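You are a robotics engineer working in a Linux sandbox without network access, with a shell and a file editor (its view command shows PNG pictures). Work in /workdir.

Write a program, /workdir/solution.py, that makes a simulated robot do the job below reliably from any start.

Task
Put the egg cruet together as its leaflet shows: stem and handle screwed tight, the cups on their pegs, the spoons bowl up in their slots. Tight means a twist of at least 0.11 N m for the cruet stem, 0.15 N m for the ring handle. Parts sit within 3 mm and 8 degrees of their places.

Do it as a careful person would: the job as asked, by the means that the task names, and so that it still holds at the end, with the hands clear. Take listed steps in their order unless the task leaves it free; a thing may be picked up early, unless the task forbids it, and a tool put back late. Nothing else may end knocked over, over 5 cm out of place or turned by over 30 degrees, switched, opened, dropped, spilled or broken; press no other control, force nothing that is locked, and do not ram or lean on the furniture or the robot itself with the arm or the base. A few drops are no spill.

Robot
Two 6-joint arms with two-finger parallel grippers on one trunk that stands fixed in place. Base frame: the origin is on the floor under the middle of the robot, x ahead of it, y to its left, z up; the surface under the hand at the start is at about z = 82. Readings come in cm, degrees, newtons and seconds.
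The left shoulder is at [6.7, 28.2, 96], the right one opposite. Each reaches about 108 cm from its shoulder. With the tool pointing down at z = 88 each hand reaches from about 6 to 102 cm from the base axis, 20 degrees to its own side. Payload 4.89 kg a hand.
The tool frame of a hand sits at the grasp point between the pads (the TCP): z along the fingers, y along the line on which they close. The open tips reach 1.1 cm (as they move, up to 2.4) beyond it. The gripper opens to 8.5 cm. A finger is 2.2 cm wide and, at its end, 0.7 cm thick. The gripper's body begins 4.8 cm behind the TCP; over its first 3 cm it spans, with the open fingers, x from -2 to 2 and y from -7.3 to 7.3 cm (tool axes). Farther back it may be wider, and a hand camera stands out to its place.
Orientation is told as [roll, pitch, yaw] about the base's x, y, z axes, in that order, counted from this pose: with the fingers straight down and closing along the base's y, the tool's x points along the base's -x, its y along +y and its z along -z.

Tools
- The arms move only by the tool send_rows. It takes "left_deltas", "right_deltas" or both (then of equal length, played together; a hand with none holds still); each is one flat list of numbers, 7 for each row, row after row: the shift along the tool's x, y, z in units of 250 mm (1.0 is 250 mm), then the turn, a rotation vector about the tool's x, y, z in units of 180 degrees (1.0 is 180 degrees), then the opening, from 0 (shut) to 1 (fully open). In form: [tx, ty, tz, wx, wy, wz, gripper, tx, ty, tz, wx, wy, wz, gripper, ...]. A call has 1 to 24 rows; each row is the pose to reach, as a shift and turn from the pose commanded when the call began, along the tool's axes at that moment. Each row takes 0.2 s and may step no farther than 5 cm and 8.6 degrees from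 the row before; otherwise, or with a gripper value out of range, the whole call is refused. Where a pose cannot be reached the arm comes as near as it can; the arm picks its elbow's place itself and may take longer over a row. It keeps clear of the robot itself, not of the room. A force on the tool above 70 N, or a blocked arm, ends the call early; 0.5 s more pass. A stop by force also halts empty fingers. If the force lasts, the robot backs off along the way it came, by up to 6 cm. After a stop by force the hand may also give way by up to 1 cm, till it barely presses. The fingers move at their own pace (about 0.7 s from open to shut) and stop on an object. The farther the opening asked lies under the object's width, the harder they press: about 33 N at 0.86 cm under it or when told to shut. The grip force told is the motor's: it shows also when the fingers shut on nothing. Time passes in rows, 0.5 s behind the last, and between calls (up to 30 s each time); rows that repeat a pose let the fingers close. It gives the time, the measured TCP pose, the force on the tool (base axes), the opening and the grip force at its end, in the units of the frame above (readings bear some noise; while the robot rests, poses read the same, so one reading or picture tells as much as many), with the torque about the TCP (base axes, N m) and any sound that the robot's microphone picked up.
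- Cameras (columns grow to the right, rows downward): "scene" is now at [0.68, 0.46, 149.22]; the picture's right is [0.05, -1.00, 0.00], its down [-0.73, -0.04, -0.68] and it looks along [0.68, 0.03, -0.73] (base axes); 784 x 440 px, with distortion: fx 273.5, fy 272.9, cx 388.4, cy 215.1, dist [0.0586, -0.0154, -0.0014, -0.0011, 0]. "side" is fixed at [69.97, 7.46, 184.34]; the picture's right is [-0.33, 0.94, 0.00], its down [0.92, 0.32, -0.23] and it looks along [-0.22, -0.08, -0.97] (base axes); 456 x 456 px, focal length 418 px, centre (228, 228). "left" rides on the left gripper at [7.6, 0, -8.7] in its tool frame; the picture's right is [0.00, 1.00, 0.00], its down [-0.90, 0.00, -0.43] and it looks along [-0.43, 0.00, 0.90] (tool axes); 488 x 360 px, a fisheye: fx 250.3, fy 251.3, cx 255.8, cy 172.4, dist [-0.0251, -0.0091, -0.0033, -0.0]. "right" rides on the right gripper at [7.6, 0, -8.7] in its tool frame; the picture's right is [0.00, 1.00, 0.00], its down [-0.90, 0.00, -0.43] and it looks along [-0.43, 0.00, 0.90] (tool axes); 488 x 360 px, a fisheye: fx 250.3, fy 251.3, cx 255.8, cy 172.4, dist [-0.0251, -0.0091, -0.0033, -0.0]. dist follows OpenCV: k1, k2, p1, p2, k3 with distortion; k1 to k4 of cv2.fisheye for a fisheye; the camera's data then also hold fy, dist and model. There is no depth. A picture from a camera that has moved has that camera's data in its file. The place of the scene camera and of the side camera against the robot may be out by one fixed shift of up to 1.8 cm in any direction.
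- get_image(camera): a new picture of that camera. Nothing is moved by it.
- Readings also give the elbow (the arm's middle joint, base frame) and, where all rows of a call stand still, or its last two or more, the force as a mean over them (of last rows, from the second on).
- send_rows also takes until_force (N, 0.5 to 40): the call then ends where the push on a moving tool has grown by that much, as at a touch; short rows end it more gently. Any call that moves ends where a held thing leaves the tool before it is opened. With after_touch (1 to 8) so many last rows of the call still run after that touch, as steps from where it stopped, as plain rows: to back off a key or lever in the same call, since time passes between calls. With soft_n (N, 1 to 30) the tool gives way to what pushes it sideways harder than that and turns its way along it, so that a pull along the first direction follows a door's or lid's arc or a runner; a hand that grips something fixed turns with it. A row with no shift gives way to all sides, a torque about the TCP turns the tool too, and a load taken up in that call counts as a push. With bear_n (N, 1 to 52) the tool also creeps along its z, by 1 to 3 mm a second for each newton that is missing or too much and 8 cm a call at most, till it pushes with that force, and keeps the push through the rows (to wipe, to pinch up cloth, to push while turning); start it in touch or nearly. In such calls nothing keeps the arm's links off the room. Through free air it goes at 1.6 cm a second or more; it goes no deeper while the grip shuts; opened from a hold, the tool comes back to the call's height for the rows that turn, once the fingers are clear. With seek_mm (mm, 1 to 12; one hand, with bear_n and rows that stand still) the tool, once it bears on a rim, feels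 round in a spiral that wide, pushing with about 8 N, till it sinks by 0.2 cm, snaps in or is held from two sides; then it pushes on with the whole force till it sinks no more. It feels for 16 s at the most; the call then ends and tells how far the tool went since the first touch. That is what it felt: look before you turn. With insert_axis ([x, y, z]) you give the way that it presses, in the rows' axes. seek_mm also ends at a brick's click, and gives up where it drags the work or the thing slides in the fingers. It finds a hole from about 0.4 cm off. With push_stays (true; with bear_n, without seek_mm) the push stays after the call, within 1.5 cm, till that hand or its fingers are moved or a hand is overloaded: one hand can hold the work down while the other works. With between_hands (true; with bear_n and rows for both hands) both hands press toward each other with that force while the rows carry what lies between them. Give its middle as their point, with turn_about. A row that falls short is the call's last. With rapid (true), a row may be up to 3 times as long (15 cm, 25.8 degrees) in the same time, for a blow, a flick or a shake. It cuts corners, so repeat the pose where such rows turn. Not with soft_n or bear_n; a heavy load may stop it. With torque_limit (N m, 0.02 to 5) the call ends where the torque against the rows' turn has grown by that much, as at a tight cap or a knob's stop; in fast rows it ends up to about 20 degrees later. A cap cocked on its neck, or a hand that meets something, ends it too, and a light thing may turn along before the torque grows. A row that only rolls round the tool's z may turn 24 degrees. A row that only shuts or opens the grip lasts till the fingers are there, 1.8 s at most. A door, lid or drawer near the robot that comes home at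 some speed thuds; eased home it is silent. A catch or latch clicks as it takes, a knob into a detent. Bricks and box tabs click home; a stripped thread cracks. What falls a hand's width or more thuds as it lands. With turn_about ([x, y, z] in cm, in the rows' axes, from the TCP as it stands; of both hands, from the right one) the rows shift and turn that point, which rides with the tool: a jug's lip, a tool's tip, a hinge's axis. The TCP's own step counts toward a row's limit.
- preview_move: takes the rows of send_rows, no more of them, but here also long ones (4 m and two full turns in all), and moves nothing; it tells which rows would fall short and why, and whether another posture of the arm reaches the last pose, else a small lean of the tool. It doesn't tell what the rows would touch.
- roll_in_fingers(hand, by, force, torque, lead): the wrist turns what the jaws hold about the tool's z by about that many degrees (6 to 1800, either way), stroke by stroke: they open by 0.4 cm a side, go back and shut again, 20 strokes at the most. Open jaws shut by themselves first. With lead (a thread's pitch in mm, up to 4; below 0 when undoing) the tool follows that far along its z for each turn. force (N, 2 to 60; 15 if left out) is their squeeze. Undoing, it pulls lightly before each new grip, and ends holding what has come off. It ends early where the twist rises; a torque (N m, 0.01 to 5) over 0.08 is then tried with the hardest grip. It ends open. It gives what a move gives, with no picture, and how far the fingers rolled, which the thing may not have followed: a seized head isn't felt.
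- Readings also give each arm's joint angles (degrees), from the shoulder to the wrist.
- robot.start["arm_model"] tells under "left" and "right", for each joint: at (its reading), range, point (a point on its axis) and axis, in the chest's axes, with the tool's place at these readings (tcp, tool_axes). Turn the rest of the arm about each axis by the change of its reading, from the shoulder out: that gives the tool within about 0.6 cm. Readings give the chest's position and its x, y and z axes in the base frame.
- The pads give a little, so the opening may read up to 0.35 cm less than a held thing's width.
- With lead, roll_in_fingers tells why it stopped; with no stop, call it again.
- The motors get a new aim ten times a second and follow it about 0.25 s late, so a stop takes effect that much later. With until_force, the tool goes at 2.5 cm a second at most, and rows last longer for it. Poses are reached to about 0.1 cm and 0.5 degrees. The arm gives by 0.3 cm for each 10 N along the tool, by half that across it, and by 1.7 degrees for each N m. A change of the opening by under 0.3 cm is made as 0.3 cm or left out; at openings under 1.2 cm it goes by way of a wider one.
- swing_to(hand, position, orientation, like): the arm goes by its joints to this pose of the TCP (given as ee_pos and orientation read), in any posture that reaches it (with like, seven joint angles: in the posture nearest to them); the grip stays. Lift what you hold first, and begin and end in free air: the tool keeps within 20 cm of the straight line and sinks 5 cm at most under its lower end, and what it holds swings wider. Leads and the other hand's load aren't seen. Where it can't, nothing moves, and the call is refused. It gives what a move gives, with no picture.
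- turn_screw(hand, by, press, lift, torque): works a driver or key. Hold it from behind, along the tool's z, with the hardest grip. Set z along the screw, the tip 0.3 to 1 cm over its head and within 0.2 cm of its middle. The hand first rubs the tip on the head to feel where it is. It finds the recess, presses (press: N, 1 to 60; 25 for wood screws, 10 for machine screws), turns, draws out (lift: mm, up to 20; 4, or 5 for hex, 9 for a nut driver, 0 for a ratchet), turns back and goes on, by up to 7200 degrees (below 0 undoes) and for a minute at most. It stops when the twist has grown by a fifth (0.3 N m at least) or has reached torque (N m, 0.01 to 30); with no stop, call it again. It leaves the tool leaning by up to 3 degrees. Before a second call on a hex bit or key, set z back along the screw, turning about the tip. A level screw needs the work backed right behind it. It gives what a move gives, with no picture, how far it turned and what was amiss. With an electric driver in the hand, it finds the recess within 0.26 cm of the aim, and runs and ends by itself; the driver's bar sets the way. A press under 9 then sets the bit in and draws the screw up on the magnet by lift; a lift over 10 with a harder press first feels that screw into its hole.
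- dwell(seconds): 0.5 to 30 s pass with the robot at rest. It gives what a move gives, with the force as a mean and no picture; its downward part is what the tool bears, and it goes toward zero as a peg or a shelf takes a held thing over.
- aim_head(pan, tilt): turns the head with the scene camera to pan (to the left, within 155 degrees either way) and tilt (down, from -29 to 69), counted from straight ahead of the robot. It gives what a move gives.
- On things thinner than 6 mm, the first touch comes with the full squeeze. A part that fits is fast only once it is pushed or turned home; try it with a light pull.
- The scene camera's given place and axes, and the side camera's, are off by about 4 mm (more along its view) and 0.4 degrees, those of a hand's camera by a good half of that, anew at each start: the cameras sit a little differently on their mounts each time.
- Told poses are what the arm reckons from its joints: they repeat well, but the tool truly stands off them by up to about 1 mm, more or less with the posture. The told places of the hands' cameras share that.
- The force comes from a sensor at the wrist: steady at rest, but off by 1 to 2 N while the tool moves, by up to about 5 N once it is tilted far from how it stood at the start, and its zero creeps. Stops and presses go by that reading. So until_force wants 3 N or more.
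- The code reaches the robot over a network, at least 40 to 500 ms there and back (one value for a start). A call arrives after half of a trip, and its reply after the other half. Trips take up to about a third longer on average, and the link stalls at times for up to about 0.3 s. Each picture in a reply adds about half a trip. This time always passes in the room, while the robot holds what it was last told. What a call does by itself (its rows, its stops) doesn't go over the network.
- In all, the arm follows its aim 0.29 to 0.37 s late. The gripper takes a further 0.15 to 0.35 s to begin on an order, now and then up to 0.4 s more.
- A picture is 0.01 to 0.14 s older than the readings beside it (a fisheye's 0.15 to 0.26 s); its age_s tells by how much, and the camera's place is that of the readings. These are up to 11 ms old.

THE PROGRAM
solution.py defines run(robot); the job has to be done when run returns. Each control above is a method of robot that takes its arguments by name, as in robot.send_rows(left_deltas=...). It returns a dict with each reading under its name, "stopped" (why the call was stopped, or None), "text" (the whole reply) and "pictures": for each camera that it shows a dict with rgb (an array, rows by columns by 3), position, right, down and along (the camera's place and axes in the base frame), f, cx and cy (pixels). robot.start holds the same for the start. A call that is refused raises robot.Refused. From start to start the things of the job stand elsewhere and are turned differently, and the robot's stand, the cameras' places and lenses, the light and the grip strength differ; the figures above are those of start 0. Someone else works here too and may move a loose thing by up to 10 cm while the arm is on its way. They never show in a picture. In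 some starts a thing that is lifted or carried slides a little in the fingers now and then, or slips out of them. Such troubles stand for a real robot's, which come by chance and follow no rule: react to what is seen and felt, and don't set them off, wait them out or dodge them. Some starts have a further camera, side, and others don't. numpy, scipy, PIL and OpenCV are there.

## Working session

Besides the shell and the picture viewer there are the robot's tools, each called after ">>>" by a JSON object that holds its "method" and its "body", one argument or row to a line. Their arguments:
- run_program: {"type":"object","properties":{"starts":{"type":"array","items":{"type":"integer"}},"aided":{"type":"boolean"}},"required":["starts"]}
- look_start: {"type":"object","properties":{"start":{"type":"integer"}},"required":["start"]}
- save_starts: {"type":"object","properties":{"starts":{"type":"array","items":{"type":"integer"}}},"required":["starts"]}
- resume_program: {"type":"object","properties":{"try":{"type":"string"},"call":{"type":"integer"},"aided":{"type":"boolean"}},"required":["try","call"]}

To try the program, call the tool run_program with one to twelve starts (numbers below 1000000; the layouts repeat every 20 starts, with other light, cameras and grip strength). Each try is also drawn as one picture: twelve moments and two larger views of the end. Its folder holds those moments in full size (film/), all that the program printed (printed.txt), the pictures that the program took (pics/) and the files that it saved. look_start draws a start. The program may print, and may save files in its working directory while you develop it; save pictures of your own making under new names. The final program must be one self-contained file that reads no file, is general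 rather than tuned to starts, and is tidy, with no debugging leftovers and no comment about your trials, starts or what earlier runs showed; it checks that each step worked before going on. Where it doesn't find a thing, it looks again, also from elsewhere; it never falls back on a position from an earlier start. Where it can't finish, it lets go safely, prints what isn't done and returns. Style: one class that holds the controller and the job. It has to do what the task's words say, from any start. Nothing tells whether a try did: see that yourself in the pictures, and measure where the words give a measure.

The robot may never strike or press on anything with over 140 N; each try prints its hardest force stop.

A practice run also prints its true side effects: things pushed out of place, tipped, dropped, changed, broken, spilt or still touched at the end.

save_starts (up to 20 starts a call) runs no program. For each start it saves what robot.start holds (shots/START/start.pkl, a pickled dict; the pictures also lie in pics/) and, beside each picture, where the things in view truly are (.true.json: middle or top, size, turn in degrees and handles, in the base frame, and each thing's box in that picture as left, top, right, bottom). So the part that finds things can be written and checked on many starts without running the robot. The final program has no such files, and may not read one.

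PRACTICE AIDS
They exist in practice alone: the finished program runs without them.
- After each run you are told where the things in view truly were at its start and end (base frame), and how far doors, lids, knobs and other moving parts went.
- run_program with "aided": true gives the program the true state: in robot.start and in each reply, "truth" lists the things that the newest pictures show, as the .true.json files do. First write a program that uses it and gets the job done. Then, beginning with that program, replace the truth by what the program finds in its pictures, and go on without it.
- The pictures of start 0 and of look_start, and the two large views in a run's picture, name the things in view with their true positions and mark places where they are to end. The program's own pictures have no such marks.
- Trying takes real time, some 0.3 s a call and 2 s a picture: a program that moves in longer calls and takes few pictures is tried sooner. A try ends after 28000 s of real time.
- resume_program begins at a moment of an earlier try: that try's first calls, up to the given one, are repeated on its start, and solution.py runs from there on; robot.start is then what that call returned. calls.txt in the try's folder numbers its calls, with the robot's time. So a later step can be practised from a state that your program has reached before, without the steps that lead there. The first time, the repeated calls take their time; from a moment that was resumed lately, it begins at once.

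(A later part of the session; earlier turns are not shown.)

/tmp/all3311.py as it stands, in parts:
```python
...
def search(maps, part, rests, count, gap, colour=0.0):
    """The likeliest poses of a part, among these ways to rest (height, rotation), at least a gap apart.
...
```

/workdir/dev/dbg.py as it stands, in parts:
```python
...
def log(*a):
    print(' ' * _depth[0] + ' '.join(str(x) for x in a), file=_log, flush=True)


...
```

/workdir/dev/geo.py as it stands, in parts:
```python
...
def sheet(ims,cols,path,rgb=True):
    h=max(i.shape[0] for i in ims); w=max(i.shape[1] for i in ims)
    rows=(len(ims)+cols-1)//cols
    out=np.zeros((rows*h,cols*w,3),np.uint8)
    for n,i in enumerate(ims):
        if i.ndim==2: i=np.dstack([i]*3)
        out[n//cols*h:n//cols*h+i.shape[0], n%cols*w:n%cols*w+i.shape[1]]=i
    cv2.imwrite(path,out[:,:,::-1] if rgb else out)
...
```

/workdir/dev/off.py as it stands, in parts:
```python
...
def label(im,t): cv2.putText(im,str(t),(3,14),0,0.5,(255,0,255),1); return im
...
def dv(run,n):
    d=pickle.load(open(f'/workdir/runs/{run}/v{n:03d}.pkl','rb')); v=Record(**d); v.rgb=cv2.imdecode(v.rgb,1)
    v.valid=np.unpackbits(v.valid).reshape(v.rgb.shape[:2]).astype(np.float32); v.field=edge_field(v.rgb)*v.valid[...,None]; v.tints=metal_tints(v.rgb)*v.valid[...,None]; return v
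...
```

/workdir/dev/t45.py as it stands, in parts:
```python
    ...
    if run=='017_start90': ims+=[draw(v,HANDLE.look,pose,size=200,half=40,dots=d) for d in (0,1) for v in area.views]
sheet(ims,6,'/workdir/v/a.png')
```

```bash
cd /workdir/dev; ./L 021_120 200 425 '^(\. t=|> (lower|inspect|screw|fetch)|\. (TRUE|shown|base|TEXT))' 170 | grep -v 'bear_n: 12\|torque_limit' | tail -95
```

```text
. t=206.1 l n=10 [61.51 -2.35 91.68] [0.1 -0.1 62.2] F [0.9 -0.4 0.2] Tz -0.01 w 3.35
. t=207.6 l n=1 [61.46 -2.32 91.7] [0.2 -0.1 62.1] F [-1.9 1.1 0.5] Tz -0.02 w 2.08
. t=215.9 l n=1 [61.5 -2.27 91.66] [0.0 -0.1 -117.5] F [0.3 -0.1 0.1] Tz 0.0 w 3.35
. t=218.9 l n=10 [61.56 -2.36 91.66] [0.2 -0.1 62.4] F [0.3 -0.5 0.4] Tz 0.0 w 3.35
. t=220.7 l n=1 [61.5 -2.31 91.65] [0.4 -0.1 62.3] F [-2.6 0.7 1.0] Tz -0.02 w 2.08
. t=242.1 l n=1 [61.5 -2.25 91.59] [0.1 -0.1 -127.8] F [0.3 -0.4 -0.2] Tz 0.0 w 3.45
. t=244.0 l n=5 [61.51 -2.26 99.28] [0.1 -0.1 -128.3] F [0.2 0.0 0.3] Tz -0.01 w 3.45
> inspect t=244
. t=247.0 l n=9 [60.53 1.12 97.63] [0.0 0.1 -74.5] F [0.5 -0.1 0.0] Tz 0.0 w 8.52
. t=250.7 l n=11 [57.88 -2.32 97.64] [-0.1 0.1 0.3] F [0.6 -0.1 -0.4] Tz 0.0 w 8.52
. t=254.3 l n=11 [60.58 -5.76 97.64] [0.1 0.0 75.3] F [0.2 0.0 0.6] Tz -0.01 w 8.52
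. base moved [0.04 0 0.] turned -0.1 None
> fetch t=254 cup
. t=259.3 l n=5 [66.3 -19.55 94.63] [0.0 -0.1 55.2] F [0.4 0.4 0.2] Tz 0.01 w 8.52
. t=262.9 l n=11 [66.64 -19.08 91.3] [-0.1 0.1 -14.4] F [0.1 0.1 1.1] Tz 0.02 w 5.6
. TRUE confirm cup true-model [0.11 0.03 0.05] tilt 0/0 yaw -89.0/0
. t=266.4 l n=10 {until_force: 5} [66.63 -19.08 86.84] [-0.1 0.1 -14.3] F [1.1 0.0 0.2] Tz 0.01 w 5.6
. t=268.7 l n=1 [66.63 -19.09 86.87] [-0.1 0.1 -14.5] F [0.7 0.1 0.4] Tz 0.0 w 4.0
. t=270.3 l n=3 [66.62 -19.12 89.0] [-0.1 0.1 -14.5] F [0.7 0.8 -0.8] Tz 0.0 w 4.0
> lower t=270 {hand=left part=cup@<[66.49 -19.13 82.95] x[1. 0 0.]>
. t=274.3 l n=14 [55.61 0.88 89.91] [0.0 0.3 -28.5] F [0.7 -0.2 -0.4] Tz 0.02 w 4.0
. TRUE hold0 cup true-model [0.11 0.05 -2.29] tilt 1/0 yaw -101.0/-14
. TRUE hold1 cup true-model [0.11 0.05 0.06] tilt 1/0 yaw -101.0/-14
. t=276.1 l n=2 [55.64 0.9 90.54] [0.0 0.3 -28.5] F [0.6 -0.1 -0.1] Tz -0.01 w 4.0
. t=278.1 l n=5 [55.67 1.03 90.66] [-0.1 0.3 -28.5] F [0.4 -0.7 1.4] Tz 0.02 w 4.0
. t=280.7 l n=12 {until_force: 4} [55.67 0.99 89.67] [0.0 0.3 -28.5] F [0.3 0.0 1.2] Tz 0.02 w 4.0 STOP9 force
. t=282.5 l n=1 [55.67 0.99 89.67] [0.0 0.3 -28.5] F [0.3 -0.4 0.5] Tz 0.02 w 5.6
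. t=284.1 l n=3 [55.67 0.99 92.5] [0.0 0.3 -28.5] F [0.2 -0.2 -0.2] Tz 0.0 w 5.6
. shown cup 3 [0.83]
. TRUE shown cup true-model [0.03 0.04 0.] tilt 0/0 yaw -101.0/-14
> fetch t=284 cup
. t=290.1 l n=16 [41.62 59.8 112.09] [-0.1 0.1 0.4] F [0.5 0.0 0.3] Tz 0.01 w 5.6
. t=293.5 r n=12 [60.17 -18.74 95.25] [0.1 0.1 -54.8] F [0.2 -0.2 0.4] Tz 0.01 w 8.52
. t=297.2 r n=11 [60.54 -19.24 91.89] [0.1 0.2 14.9] F [0.0 0.3 0.2] Tz 0.03 w 5.64
. TRUE confirm cup true-model [0.12 0.02 0.05] tilt 0/0 yaw -89.0/0
. t=300.7 r n=10 {until_force: 5} [60.5 -19.23 87.46] [0.1 0.2 14.8] F [0.3 -0.1 0.8] Tz 0.05 w 5.6
. t=303.1 r n=1 [60.49 -19.23 87.46] [0.1 0.2 14.8] F [0.1 0.2 0.7] Tz 0.05 w 4.04
. t=304.8 r n=3 [60.45 -19.23 89.63] [0.1 0.2 14.8] F [0.7 0.1 -0.4] Tz -0.02 w 4.0
> lower t=305 {hand=right part=cup@<[60.48 -19.22 82.95] x[1. 0 0.]>
. t=307.0 r n=6 [55.68 -5.79 91.13] [-0.5 0.4 45.7] F [1.4 -4.6 -0.4] Tz 0.01 w 4.0
. TRUE hold0 cup true-model [0.12 -0.08 -2.12] tilt 3/1 yaw -63.0/31
. TRUE hold1 cup true-model [0.12 -0.08 0.02] tilt 3/1 yaw -63.0/31
. t=308.9 r n=2 [55.7 -5.79 91.53] [0.1 0.1 45.5] F [0.4 0.3 -0.5] Tz -0.02 w 4.0
. t=311.9 r n=12 {until_force: 4} [55.73 -5.84 90.12] [0.0 0.1 45.5] F [0.4 -1.0 1.7] Tz 0.04 w 4.0 STOP11 force
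. t=313.8 r n=1 [55.72 -5.77 90.12] [0.0 0.1 45.5] F [0.1 -0.3 0.6] Tz 0.02 w 5.6
. t=315.2 r n=2 [55.74 -5.77 92.63] [0.0 0.1 45.5] F [0.6 0.2 -0.7] Tz 0.0 w 5.6
. shown cup 4 [0.9]
. TRUE shown cup true-model [0.12 -0.22 0.] tilt 0/0 yaw -62.0/31
> fetch t=315 cup
. t=319.0 r n=9 [66.68 -27.29 95.39] [-0.1 -0.2 99.8] F [0.7 0.5 0.0] Tz 0.01 w 8.52
. t=323.1 r n=13 [66.59 -26.66 92.03] [0.1 -0.1 30.1] F [-0.3 0.0 0.5] Tz 0.03 w 5.6
. TRUE confirm cup true-model [0.01 -0.04 0.05] tilt 0/0 yaw -89.0/0
. t=326.6 r n=10 {until_force: 5} [66.67 -26.66 87.33] [0.1 -0.1 30.1] F [0.2 -0.2 0.4] Tz 0.02 w 5.6
. t=329.1 r n=1 [66.67 -26.66 87.35] [0.1 -0.1 30.1] F [0.2 0.4 0.8] Tz 0.03 w 4.12
. t=330.9 r n=3 [66.68 -26.65 89.58] [0.1 -0.1 30.1] F [0.5 0.5 -0.8] Tz -0.02 w 4.12
> lower t=331 {hand=right part=cup@<[66.69 -26.66 82.95] x[1. 0 0.]>
. t=334.1 r n=11 [61.59 -9.03 90.97] [0.1 0.1 -44.1] F [0.6 -1.0 -0.2] Tz 0.01 w 4.12
. TRUE hold0 cup true-model [0 0.04 0.03] tilt 0/0 yaw -163.0/-74
. t=336.4 r n=3 [61.61 -9.02 89.24] [0.1 0.1 -44.1] F [0.0 -0.3 0.1] Tz 0.01 w 4.12
. t=338.0 r n=12 {until_force: 4} [61.64 -9.03 89.04] [0.1 0.1 -44.1] F [-0.3 0.0 0.7] Tz 0.01 w 4.12 STOP4 force
. t=355.6 r n=2 {bear_n: 8 seek_mm: 4} [61.54 -8.96 88.95] [0.2 0.0 -45.6] F [-1.1 -1.5 6.7] Tz 0.02 w 4.12
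. TEXT the right tool went since the first touch: [-0.09 0.04 -0.1]
. t=357.0 r n=2 [61.53 -8.99 89.94] [0.2 0.0 -44.6] F [0.0 0.6 -1.1] Tz -0.01 w 4.12
. TRUE hold0 cup true-model [-0.04 0.1 0.06] tilt 6/0 yaw -162.0/-75
. t=359.0 r n=3 [61.57 -8.97 88.95] [0.2 0.0 -44.6] F [0.0 -0.3 0.2] Tz 0.02 w 4.12
. t=361.0 r n=5 [61.58 -9.03 88.95] [0.3 0.0 -44.6] F [0.9 0.5 1.0] Tz 0.02 w 4.12
. t=362.5 r n=12 {until_force: 4} [61.58 -9.03 88.95] [0.2 0.0 -44.6] F [0.9 0.6 0.8] Tz 0.02 w 4.12 STOP3 force
. t=378.0 r n=2 {bear_n: 8 seek_mm: 4} [61.23 -8.72 88.06] [-0.8 -0.1 -44.3] F [-0.5 0.3 1.4] Tz -0.01 w 4.04 STOP stopped in row 2 (right hand): it sank and bears again 
. TEXT the right tool went since the first touch: [-0.36 0.33 -0.89]
. t=379.6 r n=1 [61.23 -8.72 88.06] [-0.8 -0.1 -44.3] F [0.3 -0.3 1.1] Tz 0.0 w 5.64
. t=381.2 r n=3 [61.33 -8.73 92.75] [-0.8 -0.1 -44.3] F [0.1 0.1 -0.5] Tz -0.01 w 5.64
. shown cup 5 [0.49]
. TRUE shown cup true-model [-0.72 0.59 0.4] tilt 15/0 yaw -156.0/-74
> fetch t=381 cup
. t=384.5 r n=7 [66.02 -32.24 95.4] [0.0 0.5 -70.1] F [0.2 0.7 0.2] Tz -0.01 w 8.52
. t=388.3 r n=11 [66.19 -32.68 92.03] [0.4 -0.2 -0.2] F [0.3 0.0 0.3] Tz 0.0 w 5.64
. TRUE confirm cup true-model [0.09 -0.05 0.05] tilt 0/0 yaw 174.0/0
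. t=391.8 r n=10 {until_force: 5} [66.23 -32.62 87.25] [0.4 -0.2 -0.2] F [0.3 0.3 1.0] Tz 0.02 w 5.64
. t=394.4 r n=1 [66.22 -32.62 87.25] [0.4 -0.2 -0.1] F [0.4 0.2 0.6] Tz 0.01 w 4.04
. t=396.1 r n=3 [66.24 -32.65 89.44] [0.4 -0.2 -0.1] F [0.6 0.2 -0.9] Tz -0.03 w 4.04
> lower t=396 {hand=right part=cup@<[66.21 -32.65 82.95] x[1. 0 0.]>
. t=398.7 r n=8 [67.46 -5.61 90.86] [0.7 0.0 0.9] F [-0.4 -0.6 0.2] Tz 0.0 w 4.04
. TRUE hold0 cup true-model [0.06 0 0.04] tilt 0/0 yaw 176.0/1
. t=401.0 r n=3 [67.47 -5.64 89.14] [0.7 0.0 0.9] F [-0.3 0.5 0.0] Tz 0.02 w 4.04
. t=402.8 r n=12 {until_force: 4} [67.47 -5.64 88.96] [0.7 0.0 0.9] F [0.8 0.4 1.4] Tz 0.02 w 4.04 STOP4 force
. t=412.4 r n=2 {bear_n: 8 seek_mm: 4} [66.95 -5.43 87.75] [1.8 0.0 0.9] F [0.5 0.2 1.3] Tz 0.02 w 4.0 STOP stopped in row 2 (right hand): it sank and bears again or is h
. TEXT the right tool went since the first touch: [-0.52 0.23 -1.2]
. t=414.0 r n=1 [66.94 -5.43 87.75] [1.8 0.0 0.9] F [0.0 -0.2 0.6] Tz 0.01 w 5.6
. t=415.7 r n=3 [66.96 -5.63 92.59] [1.8 0.0 0.9] F [0.2 0.4 -0.1] Tz -0.01 w 5.6
. shown cup 0 [0.46]
. TRUE shown cup true-model [-0.86 0.3 0.] tilt 0/0 yaw 178.0/1
> fetch t=416 cup
. t=419.1 r n=8 [60.27 -34.66 95.5] [0.0 0.0 40.0] F [0.9 0.7 0.3] Tz 0.01 w 8.48
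. t=422.9 r n=11 [60.7 -34.28 92.16] [-0.1 0.2 -30.1] F [0.8 -0.2 0.7] Tz 0.01 w 5.6
. TRUE confirm cup true-model [0.1 0 0.05] tilt 0/0 yaw -89.0/0
```

```bash
cd /workdir/runs; for d in 017_* 019_* 021_*; do echo -n "$d: "; grep -h "TRUE hold0\|left the tool\|has left the fingers" $d/log.txt | python3 -c "
import sys,re
o=[];last=None
for l in sys.stdin:
    m=re.search(r'hold0 (\w+) true-model \[(.*?)\]',l)
    if m:
        z=float(m[2].split()[2])
        if z<-0.3: o.append('%s%.1f'%(m[1],z))
    elif 'STOP' in l: o.append('OUT')
print(' '.join(o[:16]))"; done | grep -v ': $'
```

```text
019_start101: OUT
019_start104: stem-2.0 OUT
019_start106: spoon-0.3
019_start108: OUT
019_start111: spoon-0.6
021_start107: OUT
021_start112: OUT handle-1.9
021_start113: cup-0.8 OUT
021_start120: cup-2.3 cup-2.1
```

```bash
cd /workdir/dev; ./L 021_120 556 900 '^(> (lower|inspect|screw|fetch|rake|hunt|forget|plan_rake)|\. (TRUE|found|base|TEXT|likeness)|!!)' 200 | head -60
```

```text
. found 0.88 off 0.16 cup@<[42.18 -1.7 81.9] x[1. 0 0.]>
. found 0.69 off 0.24 cup@<[55.73 -7.04 84.69] z[-0.82 0.55 0.15] x[-0.55 -0.83 -0.]>
> fetch t=599 cup
. likeness 0.84 last 0.80
. TRUE confirm cup true-model [0.15 0.04 0.] tilt 0/0 yaw 8.0/0
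> lower t=620 {hand=right part=cup@<[42.15 -1.74 82.] x[1. 0 0.]>
. TRUE hold0 cup true-model [0.11 -0.04 -0.01] tilt 0/0 yaw -28.0/-36
. TRUE shown cup true-model [0.12 -0.04 -0.] tilt 0/0 yaw -28.0/-36
> fetch t=633 cup
> rake t=633 cup@<[55.73 -7.04 84.69] z[-0.82 0.55 0.15] x[-0.55 -0.83 -0.]>
. likeness 0.64 last 0.65
. TRUE confirm cup true-model [-0.02 -0.05 0.] tilt 81/82 yaw -103.0/-124
> plan_rake t=650 cup@<[55.75 -7.09 84.93] z[-0.82 0.55 0.14] x[-0.56 -0.83 0.]>
> forget t=650 cup@<[55.75 -7.09 84.93] z[-0.82 0.55 0.14] x[-0.56 -0.83 0.]>
!! rake Setback no way to take the cup
!! fetch Setback no way to take the cup
> inspect t=655
. TRUE shown cup true-model [0.04 0 0.] tilt 0/0 yaw -12.0/69
. TRUE shown cup true-model [0.03 -0.03 0.] tilt 0/0 yaw -107.0/-21
. TRUE shown cup true-model [0.05 0.04 0.] tilt 0/0 yaw -166.0/-81
. TRUE shown cup true-model [-0.04 0.02 0.] tilt 0/0 yaw 178.0/-6
. TRUE shown cup true-model [0.1 -0.05 0.] tilt 0/0 yaw -28.0/-36
. base moved [0.02 0 -0.] turned 0.1 None
> fetch t=665 cup
> hunt t=665 cup
. found 0.65 off 0.19 cup@<[55.73 -7.06 84.73] z[-0.82 0.55 0.15] x[-0.56 -0.83 0.]>
> fetch t=702 cup
> rake t=702 cup@<[55.73 -7.06 84.73] z[-0.82 0.55 0.15] x[-0.56 -0.83 0.]>
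. likeness 0.58 last 0.58
. TRUE confirm cup true-model [-0.02 -0.07 -0.02] tilt 81/81 yaw -103.0/-124
> plan_rake t=726 cup@<[55.76 -7.05 84.93] z[-0.82 0.55 0.15] x[-0.55 -0.83 0.]>
> forget t=726 cup@<[55.76 -7.05 84.93] z[-0.82 0.55 0.15] x[-0.55 -0.83 0.]>
!! rake Setback no way to take the cup
!! fetch Setback no way to take the cup
> inspect t=731
. TRUE shown cup true-model [0.01 0 0.] tilt 0/0 yaw -12.0/69
. TRUE shown cup true-model [0.01 -0.04 0.] tilt 0/0 yaw -107.0/-21
. TRUE shown cup true-model [0.04 0.04 0.] tilt 0/0 yaw -166.0/-81
. TRUE shown cup true-model [-0.05 0.03 0.] tilt 0/0 yaw 178.0/-6
. TRUE shown cup true-model [0.08 -0.04 0.] tilt 0/0 yaw -28.0/-36
. base moved [0.02 0 0.] turned -0.1 None
> fetch t=740 cup
> hunt t=740 cup
. found 0.65 off 0.19 cup@<[55.7 -7.08 84.75] z[-0.82 0.55 0.15] x[-0.56 -0.83 0.]>
> fetch t=774 cup
> rake t=774 cup@<[55.7 -7.08 84.75] z[-0.82 0.55 0.15] x[-0.56 -0.83 0.]>
. likeness 0.64 last 0.61
. TRUE confirm cup true-model [-0.01 -0.07 -0.01] tilt 81/82 yaw -103.0/-124
> plan_rake t=799 cup@<[55.75 -7.06 84.93] z[-0.82 0.55 0.15] x[-0.56 -0.83 0.]>
> forget t=799 cup@<[55.75 -7.06 84.93] z[-0.82 0.55 0.15] x[-0.56 -0.83 0.]>
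!! rake Setback no way to take the cup
!! fetch Setback no way to take the cup
> inspect t=804
. TRUE shown cup true-model [0.02 0.02 0.] tilt 0/0 yaw -12.0/69
. TRUE shown cup true-model [0.02 -0.02 0.] tilt 0/0 yaw -107.0/-21
. TRUE shown cup true-model [0.05 0.05 0.] tilt 0/0 yaw -166.0/-81
. TRUE shown cup true-model [-0.05 0.04 0.] tilt 0/0 yaw 178.0/-6
. TRUE shown cup true-model [0.09 -0.03 0.] tilt 0/0 yaw -28.0/-36
. base moved [-0.01 -0.02 0.] turned 0.0 None
> fetch t=813 cup
```

```bash
cd /workdir/runs; for d in 017_* 019_* 021_*; do grep -h -B4 "STOP.*left the tool" $d/log.txt | grep '\. t=\|> lower' | sed 's/^ *//; s/ F \[.*\] Tz [-0-9.]*//; s/grasp=.*//' | cut -c1-130 | sed "s/^/$d /" ; done; grep -l "has left the fingers" 0{17,19,21}_*/printed.txt
```

```text
019_start101 . t=1147.6 r n=7 {'until_force': 5} [48.29, -4.46, 84.57] [-0.1, 47.7, 110.7] w 2.8 
019_start101 . t=1148.9 r n=1  [48.29, -4.46, 84.58] [-0.1, 47.7, 110.7] w 2.0 
019_start101 . t=1150.1 r n=3  [48.33, -4.45, 86.79] [-0.1, 47.7, 110.7] w 2.0 
019_start101 > lower t=1150 {hand=right part=spoon@<[ 51.68 -13.34  82.02] z[-0.35  0.94  0.04] x[-0.93 -0.35  0.12]> 
019_start101 . t=1151.8 r n=24  [48.25, -4.43, 106.79] [-0.3, 47.5, 110.7] w 0.0 STOP stopped in row 6 (right hand): the held thing left the to
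019_start104 . t=525.8 l n=7 {'until_force': 5} [61.3, 20.86, 85.49] [0.0, -37.7, 54.1] w 5.49 
019_start104 . t=527.4 l n=1  [61.36, 20.82, 85.68] [0.0, -37.7, 54.0] w 0.77 STOP stopped in row 1 (left hand): the held thing left the tool; 
019_start108 . t=509.8 r n=8 {'until_force': 5} [52.19, 17.8, 85.47] [0.3, -42.4, 85.8] w 5.52 
019_start108 . t=511.7 r n=1  [52.15, 17.9, 85.76] [-0.4, -42.8, 86.3] w 0.76 STOP stopped in row 1 (right hand): the held thing left the tool;
021_start107 . t=504.0 l n=7 {'until_force': 5} [72.53, 20.16, 85.87] [0.2, -30.0, -45.1] w 3.55 
021_start107 . t=505.4 l n=1  [72.53, 20.15, 85.86] [0.2, -30.0, -45.1] w 2.08 
021_start107 . t=506.9 l n=3  [72.5, 20.14, 88.08] [0.2, -30.0, -45.1] w 0.0 STOP stopped in row 3 (left hand): the held thing left the tool; t
021_start112 . t=579.3 l n=8 {'until_force': 5} [56.03, 24.43, 85.42] [0.6, -37.5, 39.9] w 5.53 
021_start112 . t=581.7 l n=1  [56.02, 24.43, 85.45] [0.6, -37.6, 39.9] w 3.95 
021_start112 . t=583.4 l n=3  [56.04, 24.42, 87.65] [0.6, -37.5, 39.9] w 3.95 
021_start112 > lower t=583 {hand=left part=handle@<[59.52 27.23 84.04] z[-0.76 -0.64 -0.14] x[ 0.65 -0.76 -0.05]> 
021_start112 . t=586.7 l n=20  [52.55, 14.76, 92.06] [-8.8, 28.8, 53.5] w 0.75 STOP stopped in row 12 (left hand): the held thing left the tool
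021_start113 . t=509.1 r n=6 {'until_force': 5} [62.4, 20.52, 85.74] [0.1, -9.9, 44.9] w 3.48 
021_start113 . t=510.4 r n=1  [62.39, 20.52, 85.74] [-0.1, -10.2, 45.0] w 2.07 
021_start113 . t=511.7 r n=3  [62.39, 20.52, 87.88] [-0.1, -10.1, 45.0] w 2.07 
021_start113 > lower t=512 {hand=right part=collar@<[62.17 20.34 82.95] z[0. 0. 1.] x[1. 0. 0.]> 
021_start113 . t=513.8 r n=9  [66.61, 0.1, 97.02] [-0.1, -10.0, 23.2] w 0.0 STOP stopped in row 6 (right hand): the held thing left the tool; t
021_start112/printed.txt
```

```bash
cd /workdir/dev; for s in 107 112 113 116 119 114 115; do echo "== $s"; cat ../runs/021_start$s/printed.txt | cut -c1-150 | uniq -c; done; ./L 021_112 535 720 '^(\. t=|> (lower|inspect|screw|fetch|rake|hunt|forget|plan_rake)|\. (TRUE|found|base|TEXT|likeness)|!!)' 170 | grep -v 'TRUE shown cup' | head -70
```

```text
== 107
      1 Setback: stopped in row 3 (left hand): the held thing left the tool; the commanded pose is now the measured one
      1 Setback: the fingers met something at the spoon
      1 The cruet is put together.
      1 t=1186
== 112
      1 Setback: stopped in row 12 (left hand): the held thing left the tool; the commanded pose is now the measured one
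      1 Setback: the handle has left the fingers
      1 Setback: the fingers missed the handle
      1 The cruet is put together.
      1 t=1160
== 113
      1 Setback: stopped in row 6 (right hand): the held thing left the tool; the commanded pose is now the measured one
      1 The cruet is put together.
      1 t=1053
== 116
      1 Setback: the fingers met something at the handle
      1 The cruet is put together.
      1 t=1284
== 119
      1 Setback: the collar is not where it was
      2 Setback: the fingers met something at the handle
      1 Setback: the handle is not where it was
      1 The cruet is put together.
      1 t=1398
== 114
      1 Setback: the right hand fell short
      8 Setback: no way to take the spoon
      1 CAP ['spoon'] 5
      1 t=1504
== 115
      1 Setback: the right hand fell short
      3 Setback: the spoon does not go onto its seat
      1 CAP ['spoon'] 1
      1 t=1501
. t=540.6 r n=20 [41.97 -59.97 111.89] [0.0 -0.4 -0.1] F [0.1 -0.1 0.5] Tz 0.01 w 3.88
. t=544.0 l n=11 [61.14 30.67 99.18] [-0.4 0.1 -69.5] F [0.7 -0.3 0.7] Tz -0.01 w 8.53
. t=548.8 l n=15 [62.55 26.91 88.02] [-0.1 0.5 0.4] F [1.0 -0.5 0.6] Tz 0.0 w 3.48
. likeness 0.91 last 1.08
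. TRUE confirm collar true-model [0.04 0.05 -0.05] tilt 0/0 yaw -134.0/0
. t=551.8 l n=6 {until_force: 5} [62.55 26.92 85.42] [-0.1 0.6 0.4] F [0.9 -0.6 0.3] Tz 0.01 w 3.48
. t=553.5 l n=1 [62.55 26.92 85.43] [-0.1 0.5 0.4] F [0.9 -0.7 0.6] Tz 0.01 w 2.08
. t=555.2 l n=3 [62.55 26.91 87.64] [-0.1 0.6 0.4] F [0.6 -0.5 -0.3] Tz 0.0 w 2.08
> lower t=555 {hand=left part=collar@<[62.86 26.95 82.95] x[1. 0 0.]>
. t=558.7 l n=12 [67.64 -2.83 100.55] [-0.1 1.0 -9.0] F [0.8 -0.3 -0.1] Tz -0.03 w 2.08
. TRUE hold0 collar true-model [0.07 -0.02 -0.07] tilt 0/1 yaw -143.0/-9
. t=561.1 l n=3 [67.67 -2.85 98.84] [-0.1 0.9 -9.0] F [0.8 -0.4 0.2] Tz 0.01 w 2.08
. t=564.8 l n=15 {until_force: 4} [67.65 -2.83 96.23] [-0.1 0.9 -9.0] F [0.5 -0.6 1.4] Tz 0.0 w 2.08 STOP13 force
. t=566.5 l n=1 [67.64 -2.83 96.23] [-0.1 1.0 -9.0] F [0.6 -0.6 0.5] Tz 0.03 w 3.48
. t=568.1 l n=3 [67.67 -2.84 99.09] [-0.1 0.9 -9.0] F [0.7 -0.6 0.0] Tz -0.02 w 3.48
. TRUE shown collar true-model [-0.07 -0.03 0.] tilt 0/0 yaw -144.0/-10
> fetch t=568 handle
. t=571.8 l n=8 [55.84 25.02 92.07] [-0.1 0.1 -30.0] F [0.9 0.0 0.3] Tz 0.0 w 8.53
. t=576.0 l n=12 [54.56 23.2 88.16] [0.3 -36.3 40.1] F [-0.3 0.0 1.9] Tz 0.0 w 5.53
. likeness 0.78 last 0.78
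. TRUE confirm handle true-model [-0.04 0 -0.05] tilt 98/98 yaw -50.0/-50
. t=579.3 l n=8 {until_force: 5} [56.03 24.43 85.42] [0.6 -37.5 39.9] F [-0.1 -0.1 2.2] Tz 0.04 w 5.53
. t=581.7 l n=1 [56.02 24.43 85.45] [0.6 -37.6 39.9] F [-0.2 0.0 2.3] Tz 0.04 w 3.95
. t=583.4 l n=3 [56.04 24.42 87.65] [0.6 -37.5 39.9] F [-0.3 -0.7 1.2] Tz 0.03 w 3.95
> lower t=583 {hand=left part=handle@<[59.52 27.23 84.04] z[-0.76 -0.64 -0.14] x[0.65 -0.76 -0.05]>
. t=586.7 l n=20 [52.55 14.76 92.06] [-8.8 28.8 53.5] F [2.2 0.0 0.1] Tz -0.14 w 0.75 STOP12 held
!! lower Setback stopped in row 12 (left hand): the held thing left the tool; the commanded pose is now the measured one
!! carry Setback stopped in row 12 (left hand): the held thing left the tool; the commanded pose is now the measured one
!! fetch Setback stopped in row 12 (left hand): the held thing left the tool; the commanded pose is now the measured one
> lower t=587 {hand=left part=handle@<[59.52 27.23 84.04] z[-0.76 -0.64 -0.14] x[0.65 -0.76 -0.05]>
. t=591.1 l n=16 [46.24 4.41 86.75] [0.7 -37.5 -50.2] F [1.3 0.4 0.9] Tz -0.07 w 0.0
. TRUE hold0 handle true-model [4.69 14.83 -1.95] tilt 106/98 yaw 106.0/-140
!! lower Setback the handle has left the fingers
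!! set_aside Setback the handle has left the fingers
!! recover Setback the handle has left the fingers
> forget t=591 handle@<[49.13 0.99 85.34] z[-0.64 0.76 -0.13] x[-0.76 -0.65 -0.06]>
. t=593.5 l n=1 [46.24 4.41 86.75] [0.6 -37.5 -50.1] F [1.3 0.5 0.9] Tz -0.09 w 1.48
. t=596.7 l n=5 {until_force: 10} [44.23 6.7 90.64] [0.6 -37.5 -50.1] F [1.8 0.3 0.6] Tz -0.12 w 1.48
> fetch t=597 handle
> hunt t=597 handle
. t=599.1 l n=7 [44.94 6.49 99.68] [0.2 0.0 -54.9] F [1.2 -0.2 0.0] Tz -0.02 w 8.53
. t=602.7 l n=9 [43.34 3.17 99.68] [-0.1 0.1 -0.1] F [1.0 0.1 0.2] Tz 0.01 w 8.53
. t=606.4 l n=9 [45.03 -0.14 99.7] [0.3 0.0 54.7] F [1.1 -0.3 0.3] Tz 0.01 w 8.53
. t=617.1 l n=16 [51.85 18.56 91.32] [0.1 0.1 -55.2] F [0.9 -0.4 0.6] Tz -0.01 w 8.53
. t=620.8 l n=9 [51.67 18.13 91.29] [0.2 0.1 0.0] F [1.2 -0.2 0.3] Tz 0.02 w 8.53
. t=624.4 l n=9 [51.87 17.69 91.29] [0.1 -0.3 54.9] F [0.8 -0.2 0.4] Tz -0.01 w 8.53
. found 0.61 off 0.34 handle@<[54.68 18.67 83.52] z[-0.96 -0.26 -0.07] x[0.26 -0.96 -0.11]>
> fetch t=624 handle
. t=632.5 l n=5 [50.94 17.16 91.73] [0.0 -0.2 84.9] F [1.2 -0.3 0.0] Tz 0.0 w 8.53
. t=636.7 l n=12 [48.85 17.1 87.86] [0.1 -33.8 15.1] F [0.3 -0.2 1.6] Tz 0.06 w 5.53
. likeness 0.43 last 0.44
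. TRUE confirm handle true-model [0.05 0.12 -0.64] tilt 106/98 yaw 106.0/-74
. t=640.0 l n=7 {until_force: 5} [50.58 17.52 85.39] [0.3 -37.6 15.5] F [0.0 0.3 1.9] Tz 0.02 w 5.53
. t=642.0 l n=1 [50.53 17.5 85.38] [0.1 -37.9 15.6] F [-0.2 0.2 3.1] Tz 0.04 w 0.0
. t=644.2 l n=1 [50.53 17.5 85.39] [0.1 -37.9 15.6] F [0.1 0.0 2.0] Tz 0.05 w 5.53
. t=645.9 l n=3 [48.58 16.95 88.04] [0.1 -37.9 15.6] F [-0.1 0.0 1.4] Tz 0.0 w 5.53
> forget t=646 handle@<[54.68 18.65 84.03] z[-0.95 -0.27 -0.14] x[0.27 -0.96 -0.]>
!! take Setback the fingers missed the handle
!! carry Setback the fingers missed the handle
!! fetch Setback the fingers missed the handle
. t=649.1 l n=5 {until_force: 10} [45.58 16.08 92.06] [0.1 -37.9 15.6] F [-0.3 -0.1 1.7] Tz 0.03 w 5.53
> fetch t=649 handle
> hunt t=649 handle
. t=652.6 l n=12 [49.62 21.16 99.71] [0.0 -0.1 -55.2] F [0.6 -0.5 0.3] Tz 0.0 w 8.53
. t=656.4 l n=9 [47.95 17.86 99.7] [-0.1 -0.1 -0.1] F [1.2 -0.1 0.6] Tz -0.01 w 8.53
. t=659.9 l n=9 [49.66 14.62 99.74] [0.3 -0.1 55.1] F [0.6 -0.1 0.4] Tz 0.03 w 8.53
. t=670.9 l n=16 [52.85 17.78 91.34] [-0.2 -0.1 -55.0] F [0.6 -0.6 0.7] Tz 0.01 w 8.53
. t=674.5 l n=9 [52.63 17.31 91.35] [0.0 -0.1 -0.1] F [0.9 -0.2 0.3] Tz 0.01 w 8.53
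. t=678.0 l n=9 [52.81 16.85 91.37] [0.0 -0.1 55.1] F [1.1 -0.1 0.2] Tz 0.01 w 8.53
. found 0.62 off 0.11 handle@<[55.41 18.8 83.83] z[-0.8 -0.54 -0.26] x[0.57 -0.82 -0.07]>
```

```bash
cd /workdir/dev; for s in 116 119 107; do grep -n -B12 -m2 "!! approach Setback the fingers met" ../runs/021_start$s/log.txt | sed 's/^[0-9]*. *//; s/stopped in row/row/; s/  */ /g' | grep -v '^\. \(view\|fit\)' | cut -c1-220; echo; done
```

```text
> carry t=635 {hand=left part=handle@<[51.18 15.24 83.09] z[-0.19 -0.98 0.05] x[ 0.98 -0.19 0.06]> grasp={pinch={height=3.80 bite=1.10 width=3.88 opening=5.50 spins=[90,270]} spin=270 lean=40 hold=<[0.07 1.17 4.51] z[-0.
> take t=635 {hand=left part=handle@<[51.18 15.24 83.09] z[-0.19 -0.98 0.05] x[ 0.98 -0.19 0.06]> grasp={pinch={height=3.80 bite=1.10 width=3.88 opening=5.50 spins=[90,270]} spin=270 lean=40 hold=<[0.07 1.17 4.51] z[-0.0
> approach t=635 left handle@<[51.18 15.24 83.09] z[-0.19 -0.98 0.05] x[ 0.98 -0.19 0.06]> {pinch={height=3.80 bite=1.10 width=3.88 opening=5.50 spins=[90,270]} spin=270 lean=40 hold=<[0.07 1.17 4.51] z[-0.04 -0.64 -0.77
. t=645.2 l n=13 [50.02, 11.9, 91.61] [0.1, 0.3, -30.8] F [-0.8, 1.0, 0.0] Tz -0.02 w 8.53 
. t=649.5 l n=13 [49.73, 7.9, 87.15] [-0.5, 47.4, -101.4] F [-2.0, 0.5, 0.4] Tz -0.28 w 5.52 
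. likeness 0.55 last 0.59
. TRUE confirm handle true-model [-0.93 -0.95 0.18] tilt 84/86 yaw 89.0/-12
. t=652.4 l n=9 {'until_force': 5} [50.03, 9.65, 85.62] [-0.7, 45.7, -102.6] F [-1.1, 1.5, 0.0] Tz -0.2 w 5.52 STOP row 7 (left hand): the force on the tool changed by as much as was asked; the commanded pose now lies on
. t=653.8 l n=2 [49.66, 8.02, 87.29] [-0.5, 45.7, -102.5] F [-1.7, 1.0, 0.2] Tz -0.26 w 5.52 
> forget t=654 handle@<[51.24 15.24 82.89] z[-0.21 -0.97 0.08] x[ 0.98 -0.21 0.02]>
!! approach Setback the fingers met something at the handle

> carry t=591 {hand=left part=handle@<[53.65 29.65 83.19] z[-0.3 0.95 0.04] x[-0.95 -0.29 -0.11]> grasp={pinch={height=3.80 bite=1.10 width=3.88 opening=5.50 spins=[90,270]} spin=90 lean=-60 hold=<[-0.16 1.42 4.06] z[ 0.
> take t=591 {hand=left part=handle@<[53.65 29.65 83.19] z[-0.3 0.95 0.04] x[-0.95 -0.29 -0.11]> grasp={pinch={height=3.80 bite=1.10 width=3.88 opening=5.50 spins=[90,270]} spin=90 lean=-60 hold=<[-0.16 1.42 4.06] z[ 0.1
> approach t=591 left handle@<[53.65 29.65 83.19] z[-0.3 0.95 0.04] x[-0.95 -0.29 -0.11]> {pinch={height=3.80 bite=1.10 width=3.88 opening=5.50 spins=[90,270]} spin=90 lean=-60 hold=<[-0.16 1.42 4.06] z[ 0.1 -0.86 -0.5 ]
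. t=599.6 l n=9 [51.97, 33.16, 91.69] [-0.1, 0.0, -2.5] F [-0.2, 0.7, 0.8] Tz 0.01 w 8.51 
. t=603.2 l n=12 [51.91, 35.04, 87.91] [0.3, -28.0, -72.8] F [0.4, -0.5, 0.5] Tz -0.01 w 5.52 
. likeness 0.37 last 0.28
. TRUE confirm handle true-model [-1.16 0.88 0.32] tilt 85/90 yaw 94.0/-165
. t=605.8 l n=9 {'until_force': 5} [52.33, 34.26, 86.06] [-0.1, -30.0, -74.2] F [0.8, -0.3, 1.5] Tz 0.0 w 5.52 STOP row 7 (left hand): the force on the tool changed by as much as was asked; the commanded pose now lies on
. t=607.0 l n=2 [52.01, 35.19, 87.61] [0.0, -30.0, -74.7] F [0.5, -0.5, 0.1] Tz -0.03 w 5.52 
> forget t=607 handle@<[53.61 29.55 82.88] z[-0.26 0.96 -0. ] x[-0.96 -0.26 -0.09]>
!! approach Setback the fingers met something at the handle
-
> carry t=666 {hand=left part=handle@<[53.65 29.62 83.31] z[-0.3 0.95 0. ] x[-0.95 -0.3 -0. ]> grasp={pinch={height=3.80 bite=1.10 width=3.88 opening=5.50 spins=[90,270]} spin=90 lean=-70 hold=<[-0. 1.54 3.79] z[ 0. -0.9
> take t=666 {hand=left part=handle@<[53.65 29.62 83.31] z[-0.3 0.95 0. ] x[-0.95 -0.3 -0. ]> grasp={pinch={height=3.80 bite=1.10 width=3.88 opening=5.50 spins=[90,270]} spin=90 lean=-70 hold=<[-0. 1.54 3.79] z[ 0. -0.94
> approach t=666 left handle@<[53.65 29.62 83.31] z[-0.3 0.95 0. ] x[-0.95 -0.3 -0. ]> {pinch={height=3.80 bite=1.10 width=3.88 opening=5.50 spins=[90,270]} spin=90 lean=-70 hold=<[-0. 1.54 3.79] z[ 0. -0.94 -0.34] x[ 0.
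. t=679.0 l n=9 [51.92, 33.22, 91.79] [0.1, 0.0, -2.1] F [0.9, 0.7, 1.3] Tz 0.0 w 8.51 
. t=682.4 l n=11 [52.12, 34.27, 88.07] [-0.1, -20.1, -72.0] F [1.0, 0.0, 1.1] Tz -0.04 w 5.52 
. likeness 0.46 last 0.37
. TRUE confirm handle true-model [-1.14 0.88 0.22] tilt 85/88 yaw 94.0/-163
. t=684.9 l n=9 {'until_force': 5} [52.39, 33.6, 86.12] [0.0, -18.0, -72.9] F [0.9, 0.2, 1.5] Tz -0.01 w 5.52 STOP row 7 (left hand): the force on the tool changed by as much as was asked; the commanded pose now lies on 
. t=686.2 l n=2 [52.28, 34.14, 87.58] [0.0, -18.0, -72.8] F [1.0, -0.1, 0.0] Tz -0.04 w 5.52 
> forget t=686 handle@<[53.67 29.58 82.88] z[-0.29 0.96 0.04] x[-0.95 -0.28 -0.1 ]>
!! approach Setback the fingers met something at the handle

> carry t=834 {hand=right part=spoon@<[78.63 16.02 83.6 ] z[0. 0. 1.] x[-0.08 1. 0. ]> grasp={pinch={height=8.45 bite=1.15 width=1.97 opening=2.80 spins=[90,270]} spin=270 lean=20 hold=<[0. 0.44 9.66] z[-0. -0.34 -0.94] 
> take t=834 {hand=right part=spoon@<[78.63 16.02 83.6 ] z[0. 0. 1.] x[-0.08 1. 0. ]> grasp={pinch={height=8.45 bite=1.15 width=1.97 opening=2.80 spins=[90,270]} spin=270 lean=20 hold=<[0. 0.44 9.66] z[-0. -0.34 -0.94] x
> approach t=834 right spoon@<[78.63 16.02 83.6 ] z[0. 0. 1.] x[-0.08 1. 0. ]> {pinch={height=8.45 bite=1.15 width=1.97 opening=2.80 spins=[90,270]} spin=270 lean=20 hold=<[0. 0.44 9.66] z[-0. -0.34 -0.94] x[ 0. 0.94 -0.
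. t=838.4 l n=18 [41.99, 59.94, 111.86] [0.0, -0.3, -0.1] F [0.5, 0.6, 0.3] Tz 0.01 w 2.85 
. t=843.3 r n=20 [76.59, 15.98, 96.68] [0.0, -19.7, 5.0] F [-0.2, 0.0, -0.8] Tz 0.0 w 2.8 
. likeness 0.94 last 0.94
. TRUE confirm spoon true-model [ 0. 0.13 -0.03] tilt 0/0 yaw -85.0/95
. t=846.6 r n=9 {'until_force': 5} [78.05, 15.94, 92.84] [0.1, -19.8, 5.0] F [-0.1, 0.4, 0.9] Tz 0.0 w 2.8 STOP row 9 (right hand): the force on the tool changed by as much as was asked; the commanded pose now lies on th
. t=848.1 r n=3 [76.51, 15.77, 97.09] [0.0, -19.8, 5.0] F [-0.1, 0.6, -0.4] Tz -0.03 w 2.8 
> forget t=848 spoon@<[78.7 15.87 83.6 ] z[0. 0. 1.] x[-0.08 1. 0. ]>
!! approach Setback the fingers met something at the spoon
```

```bash
cd /workdir/dev; cat off.py; grep -n "view \|found.*handle\|next handle\|> approach.*handle\|> survey\|> examine.*handle" ../runs/021_start116/log.txt | cut -c1-170 | awk '/view/{printf "%s ", $4; next}{print ""; print}' | head -40
```

```text
"""offline helpers on top of the solution parts"""
import glob, json, pickle, os, sys, time
import geo
from geo import sheet, start, truth, load
for f in sorted(glob.glob("/workdir/dev/p[1-4]_*.py")): exec(compile(open(f).read(),f,'exec'))
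np.set_printoptions(suppress=True,precision=2,linewidth=200)
A0=np.array([[0,1,0],[-0.9028,0,-0.4301],[-0.4301,0,0.9028]]).T; A0/=np.linalg.norm(A0,axis=0)
TOLD={'left':np.array([7.5665,.0992,-8.5307]),'right':np.array([7.5688,.1203,-8.785])}
def cal_views(pics,hand,calpics=None,widths=None):
    V=[make_view(p) for p in pics]; calpics=calpics or pics
    v=moved(V[0],TOLD[hand],A0); v.rgb=np.median([p['rgb'] for p in calpics],0)
    m,q=calibrate_mount(v); out=[]
    for i,w in enumerate(V):
        R=w.axes@A0.T; p=w.position-R@TOLD[hand]; w=moved(w,p+R@m.position,R@m.axes); w.valid=open_area(m,8.5 if widths is None else widths[i]); w.field=w.field*w.valid[...,None]; w.tool=(p,R); out.append(w)
    return out
def run_views(run,hand,skip=1):
    fs=sorted(glob.glob(f'/workdir/runs/{run}/pics/*{hand}.png')); P=[load(f) for f in fs]
    return cal_views(P[skip:],hand,P)
def draw(view,part,pose,half=None,size=400,dots=True,centre=None):
    pts,_=outline(part,(view.position-pose[0])@pose[1]); u=project(view,pose[0]+pts@pose[1].T)
    c=(u.max(0)+u.min(0))/2 if centre is None else project(view,centre); half=half or (np.ptp(u,axis=0).max()/2+8); k=size/(2*half)
    im=cv2.warpAffine(view.rgb,np.array([[k,0,size/2-k*c[0]],[0,k,size/2-k*c[1]]]),(size,size),flags=cv2.INTER_CUBIC)
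    if dots:
        for p in (u-c)*k+size/2: cv2.circle(im,(int(round(p[0])),int(round(p[1]))),1,(0,255,255),-1)
    return im
def label(im,t): cv2.putText(im,str(t),(3,14),0,0.5,(255,0,255),1); return im
def lv(f):
    v=Record(**pickle.load(open(f,'rb'))); v.field=edge_field(v.rgb)*v.valid[...,None]; v.tints=metal_tints(v.rgb)*v.valid[...,None]; return v
def lvs(run,pat='*'): return [lv(f) for f in sorted(glob.glob(f'/workdir/runs/{run}/v[0-9][0-9][0-9]_{pat}.pkl'))]
def dv(run,n):
    d=pickle.load(open(f'/workdir/runs/{run}/v{n:03d}.pkl','rb')); v=Record(**d); v.rgb=cv2.imdecode(v.rgb,1)
    v.valid=np.unpackbits(v.valid).reshape(v.rgb.shape[:2]).astype(np.float32); v.field=edge_field(v.rgb)*v.valid[...,None]; v.tints=metal_tints(v.rgb)*v.valid[...,None]; return v
def dvs(run,ns=None):
    ns=ns or sorted(int(os.path.basename(f)[1:4]) for f in glob.glob(f'/workdir/runs/{run}/v[0-9][0-9][0-9].pkl'))
    return [dv(run,n) for n in ns]
def tr(run): return pickle.load(open(f'/workdir/runs/{run}/truth.pkl','rb'))
1 2 3 4 5 6 7 
28:  > survey t=34 [[59.46 -1.96 85.  ],[60.19 10.02 85.  ]] 30 [plate,stem,spoon,collar,handle] 0.38
8 9 10 11 12 13 
62:   . next handle 0.43 off 14.82 <[63.89 15.85 82.94] z[0. 0. 1.] x[0.26 0.97 0.  ]>

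63:   > examine t=55 handle [[55.65  3.89 83.56],[55.65  3.89 83.56],[56.29  2.21 83.39],[55.5   3.71 82.93],[56.28  2.24 83.45],[63.89 15.85 85.81],..18] 0.38
14 15 16 
70:    . found 0.76 off 0.16 handle@<[54.29  6.33 83.95] z[ 0.46 -0.88 -0.14] x[ 0.88  0.47 -0.  ]>

73:  > survey t=81 [[ 56.93 -43.88  85.  ],[ 56.21 -55.86  85.  ]] 30 [cup] 0.38
17 18 19 20 21 22 23 24 25 26 27 28 29 30 31 32 33 34 35 36 37 38 39 40 41 42 43 44 45 46 47 48 49 50 51 52 53 54 55 56 57 58 59 60 61 62 63 64 
460:   > examine t=540 handle [[56.83  8.18 83.66]] 0.38
65 66 67 
467:    . found 0.67 off 0.27 handle@<[53.69  7.32 83.75] z[ 0.99 -0.   -0.13] x[-0.01  1.   -0.06]>
68 69 70 
488:   > examine t=583 handle [[52.64  9.55 83.65]] 0.38
71 72 73 
495:    . found 0.65 off 0.17 handle@<[50.18 10.09 83.74] z[ 0.98 -0.18 -0.11] x[ 0.18  0.98 -0.02]>
74 75 76 
516:   > examine t=626 handle [[49.08 11.82 83.66]] 0.38
77 78 79 
523:    . found 0.59 off 1.31 handle@<[51.18 15.24 83.09] z[-0.19 -0.98  0.05] x[ 0.98 -0.19  0.06]>

528:    > approach t=635 left handle@<[51.18 15.24 83.09] z[-0.19 -0.98  0.05] x[ 0.98 -0.19  0.06]> {pinch={height=3.80 bite=1.10 width=3.88 opening=5.50 spins=[90,270]}
80 81 
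546:   > survey t=657 [[50.63 12.45 84.  ]] 27 [handle] 0.47
82 83 84 
553:    . next handle 0.35 off 1.43 <[50.12 11.91 81.81] z[0. 0. 1.] x[-0.1   0.99  0.  ]>

554:    > examine t=667 handle [[49.63 11.7  83.32],[50.69 12.66 83.27],[50.7  12.66 83.25],[49.59 11.68 83.41],[50.47 10.87 83.4 ],[50.65 10.81 82.93],..20] 0.47
85 86 87 
561:     . next handle 0.55 off 0.19 <[46.78 11.47 83.22] z[1.   0.05 0.04] x[-0.05  1.    0.07]>
88 89 90 
568:     . next handle 0.42 off 14.72 <[54.99 26.55 85.13] z[ 0.66 -0.69 -0.28] x[0.74 0.66 0.13]>
91 92 93 
575:     . found 0.62 off 0.54 handle@<[46.75 11.76 82.68] z[ 1.   -0.04  0.04] x[ 0.05  0.89 -0.45]>

576:     . next handle 0.42 off 14.72 <[54.99 26.55 85.13] z[ 0.66 -0.69 -0.28] x[0.74 0.66 0.13]>
94 95 96 
598:   > examine t=752 handle [[46.52 14.86 83.14]] 0.38
```

```bash
cd /workdir/dev; cat > t47.py <<'E'
from off import *
ims=[]
for n in (15,66,72,78,86,92,98): 
    v=dv('021_start116',n); ims.append(label(v.rgb.copy(),n))
import re
txt=open('/workdir/runs/021_start119/log.txt').read()
i=txt.index('> approach t=591'); ns=[int(x) for x in re.findall(r'\. view (\d+)',txt[i:])[:1]]
for n in ns: v=dv('021_start119',n); ims.append(label(v.rgb.copy(),'119 %d'%n))
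sheet(ims,4,'/workdir/v/a.png')
E
grep -n "def sheet" -A8 geo.py; python3 t47.py
```

```text
58:def sheet(ims,cols,path,rgb=True):
59-    h=max(i.shape[0] for i in ims); w=max(i.shape[1] for i in ims)
60-    rows=(len(ims)+cols-1)//cols
61-    out=np.zeros((rows*h,cols*w,3),np.uint8)
62-    for n,i in enumerate(ims):
63-        if i.ndim==2: i=np.dstack([i]*3)
64-        out[n//cols*h:n//cols*h+i.shape[0], n%cols*w:n%cols*w+i.shape[1]]=i
65-    cv2.imwrite(path,out[:,:,::-1] if rgb else out)
66-def plane(c,o,ex,ey,w,h,ppc=60,grid=1.0):
```

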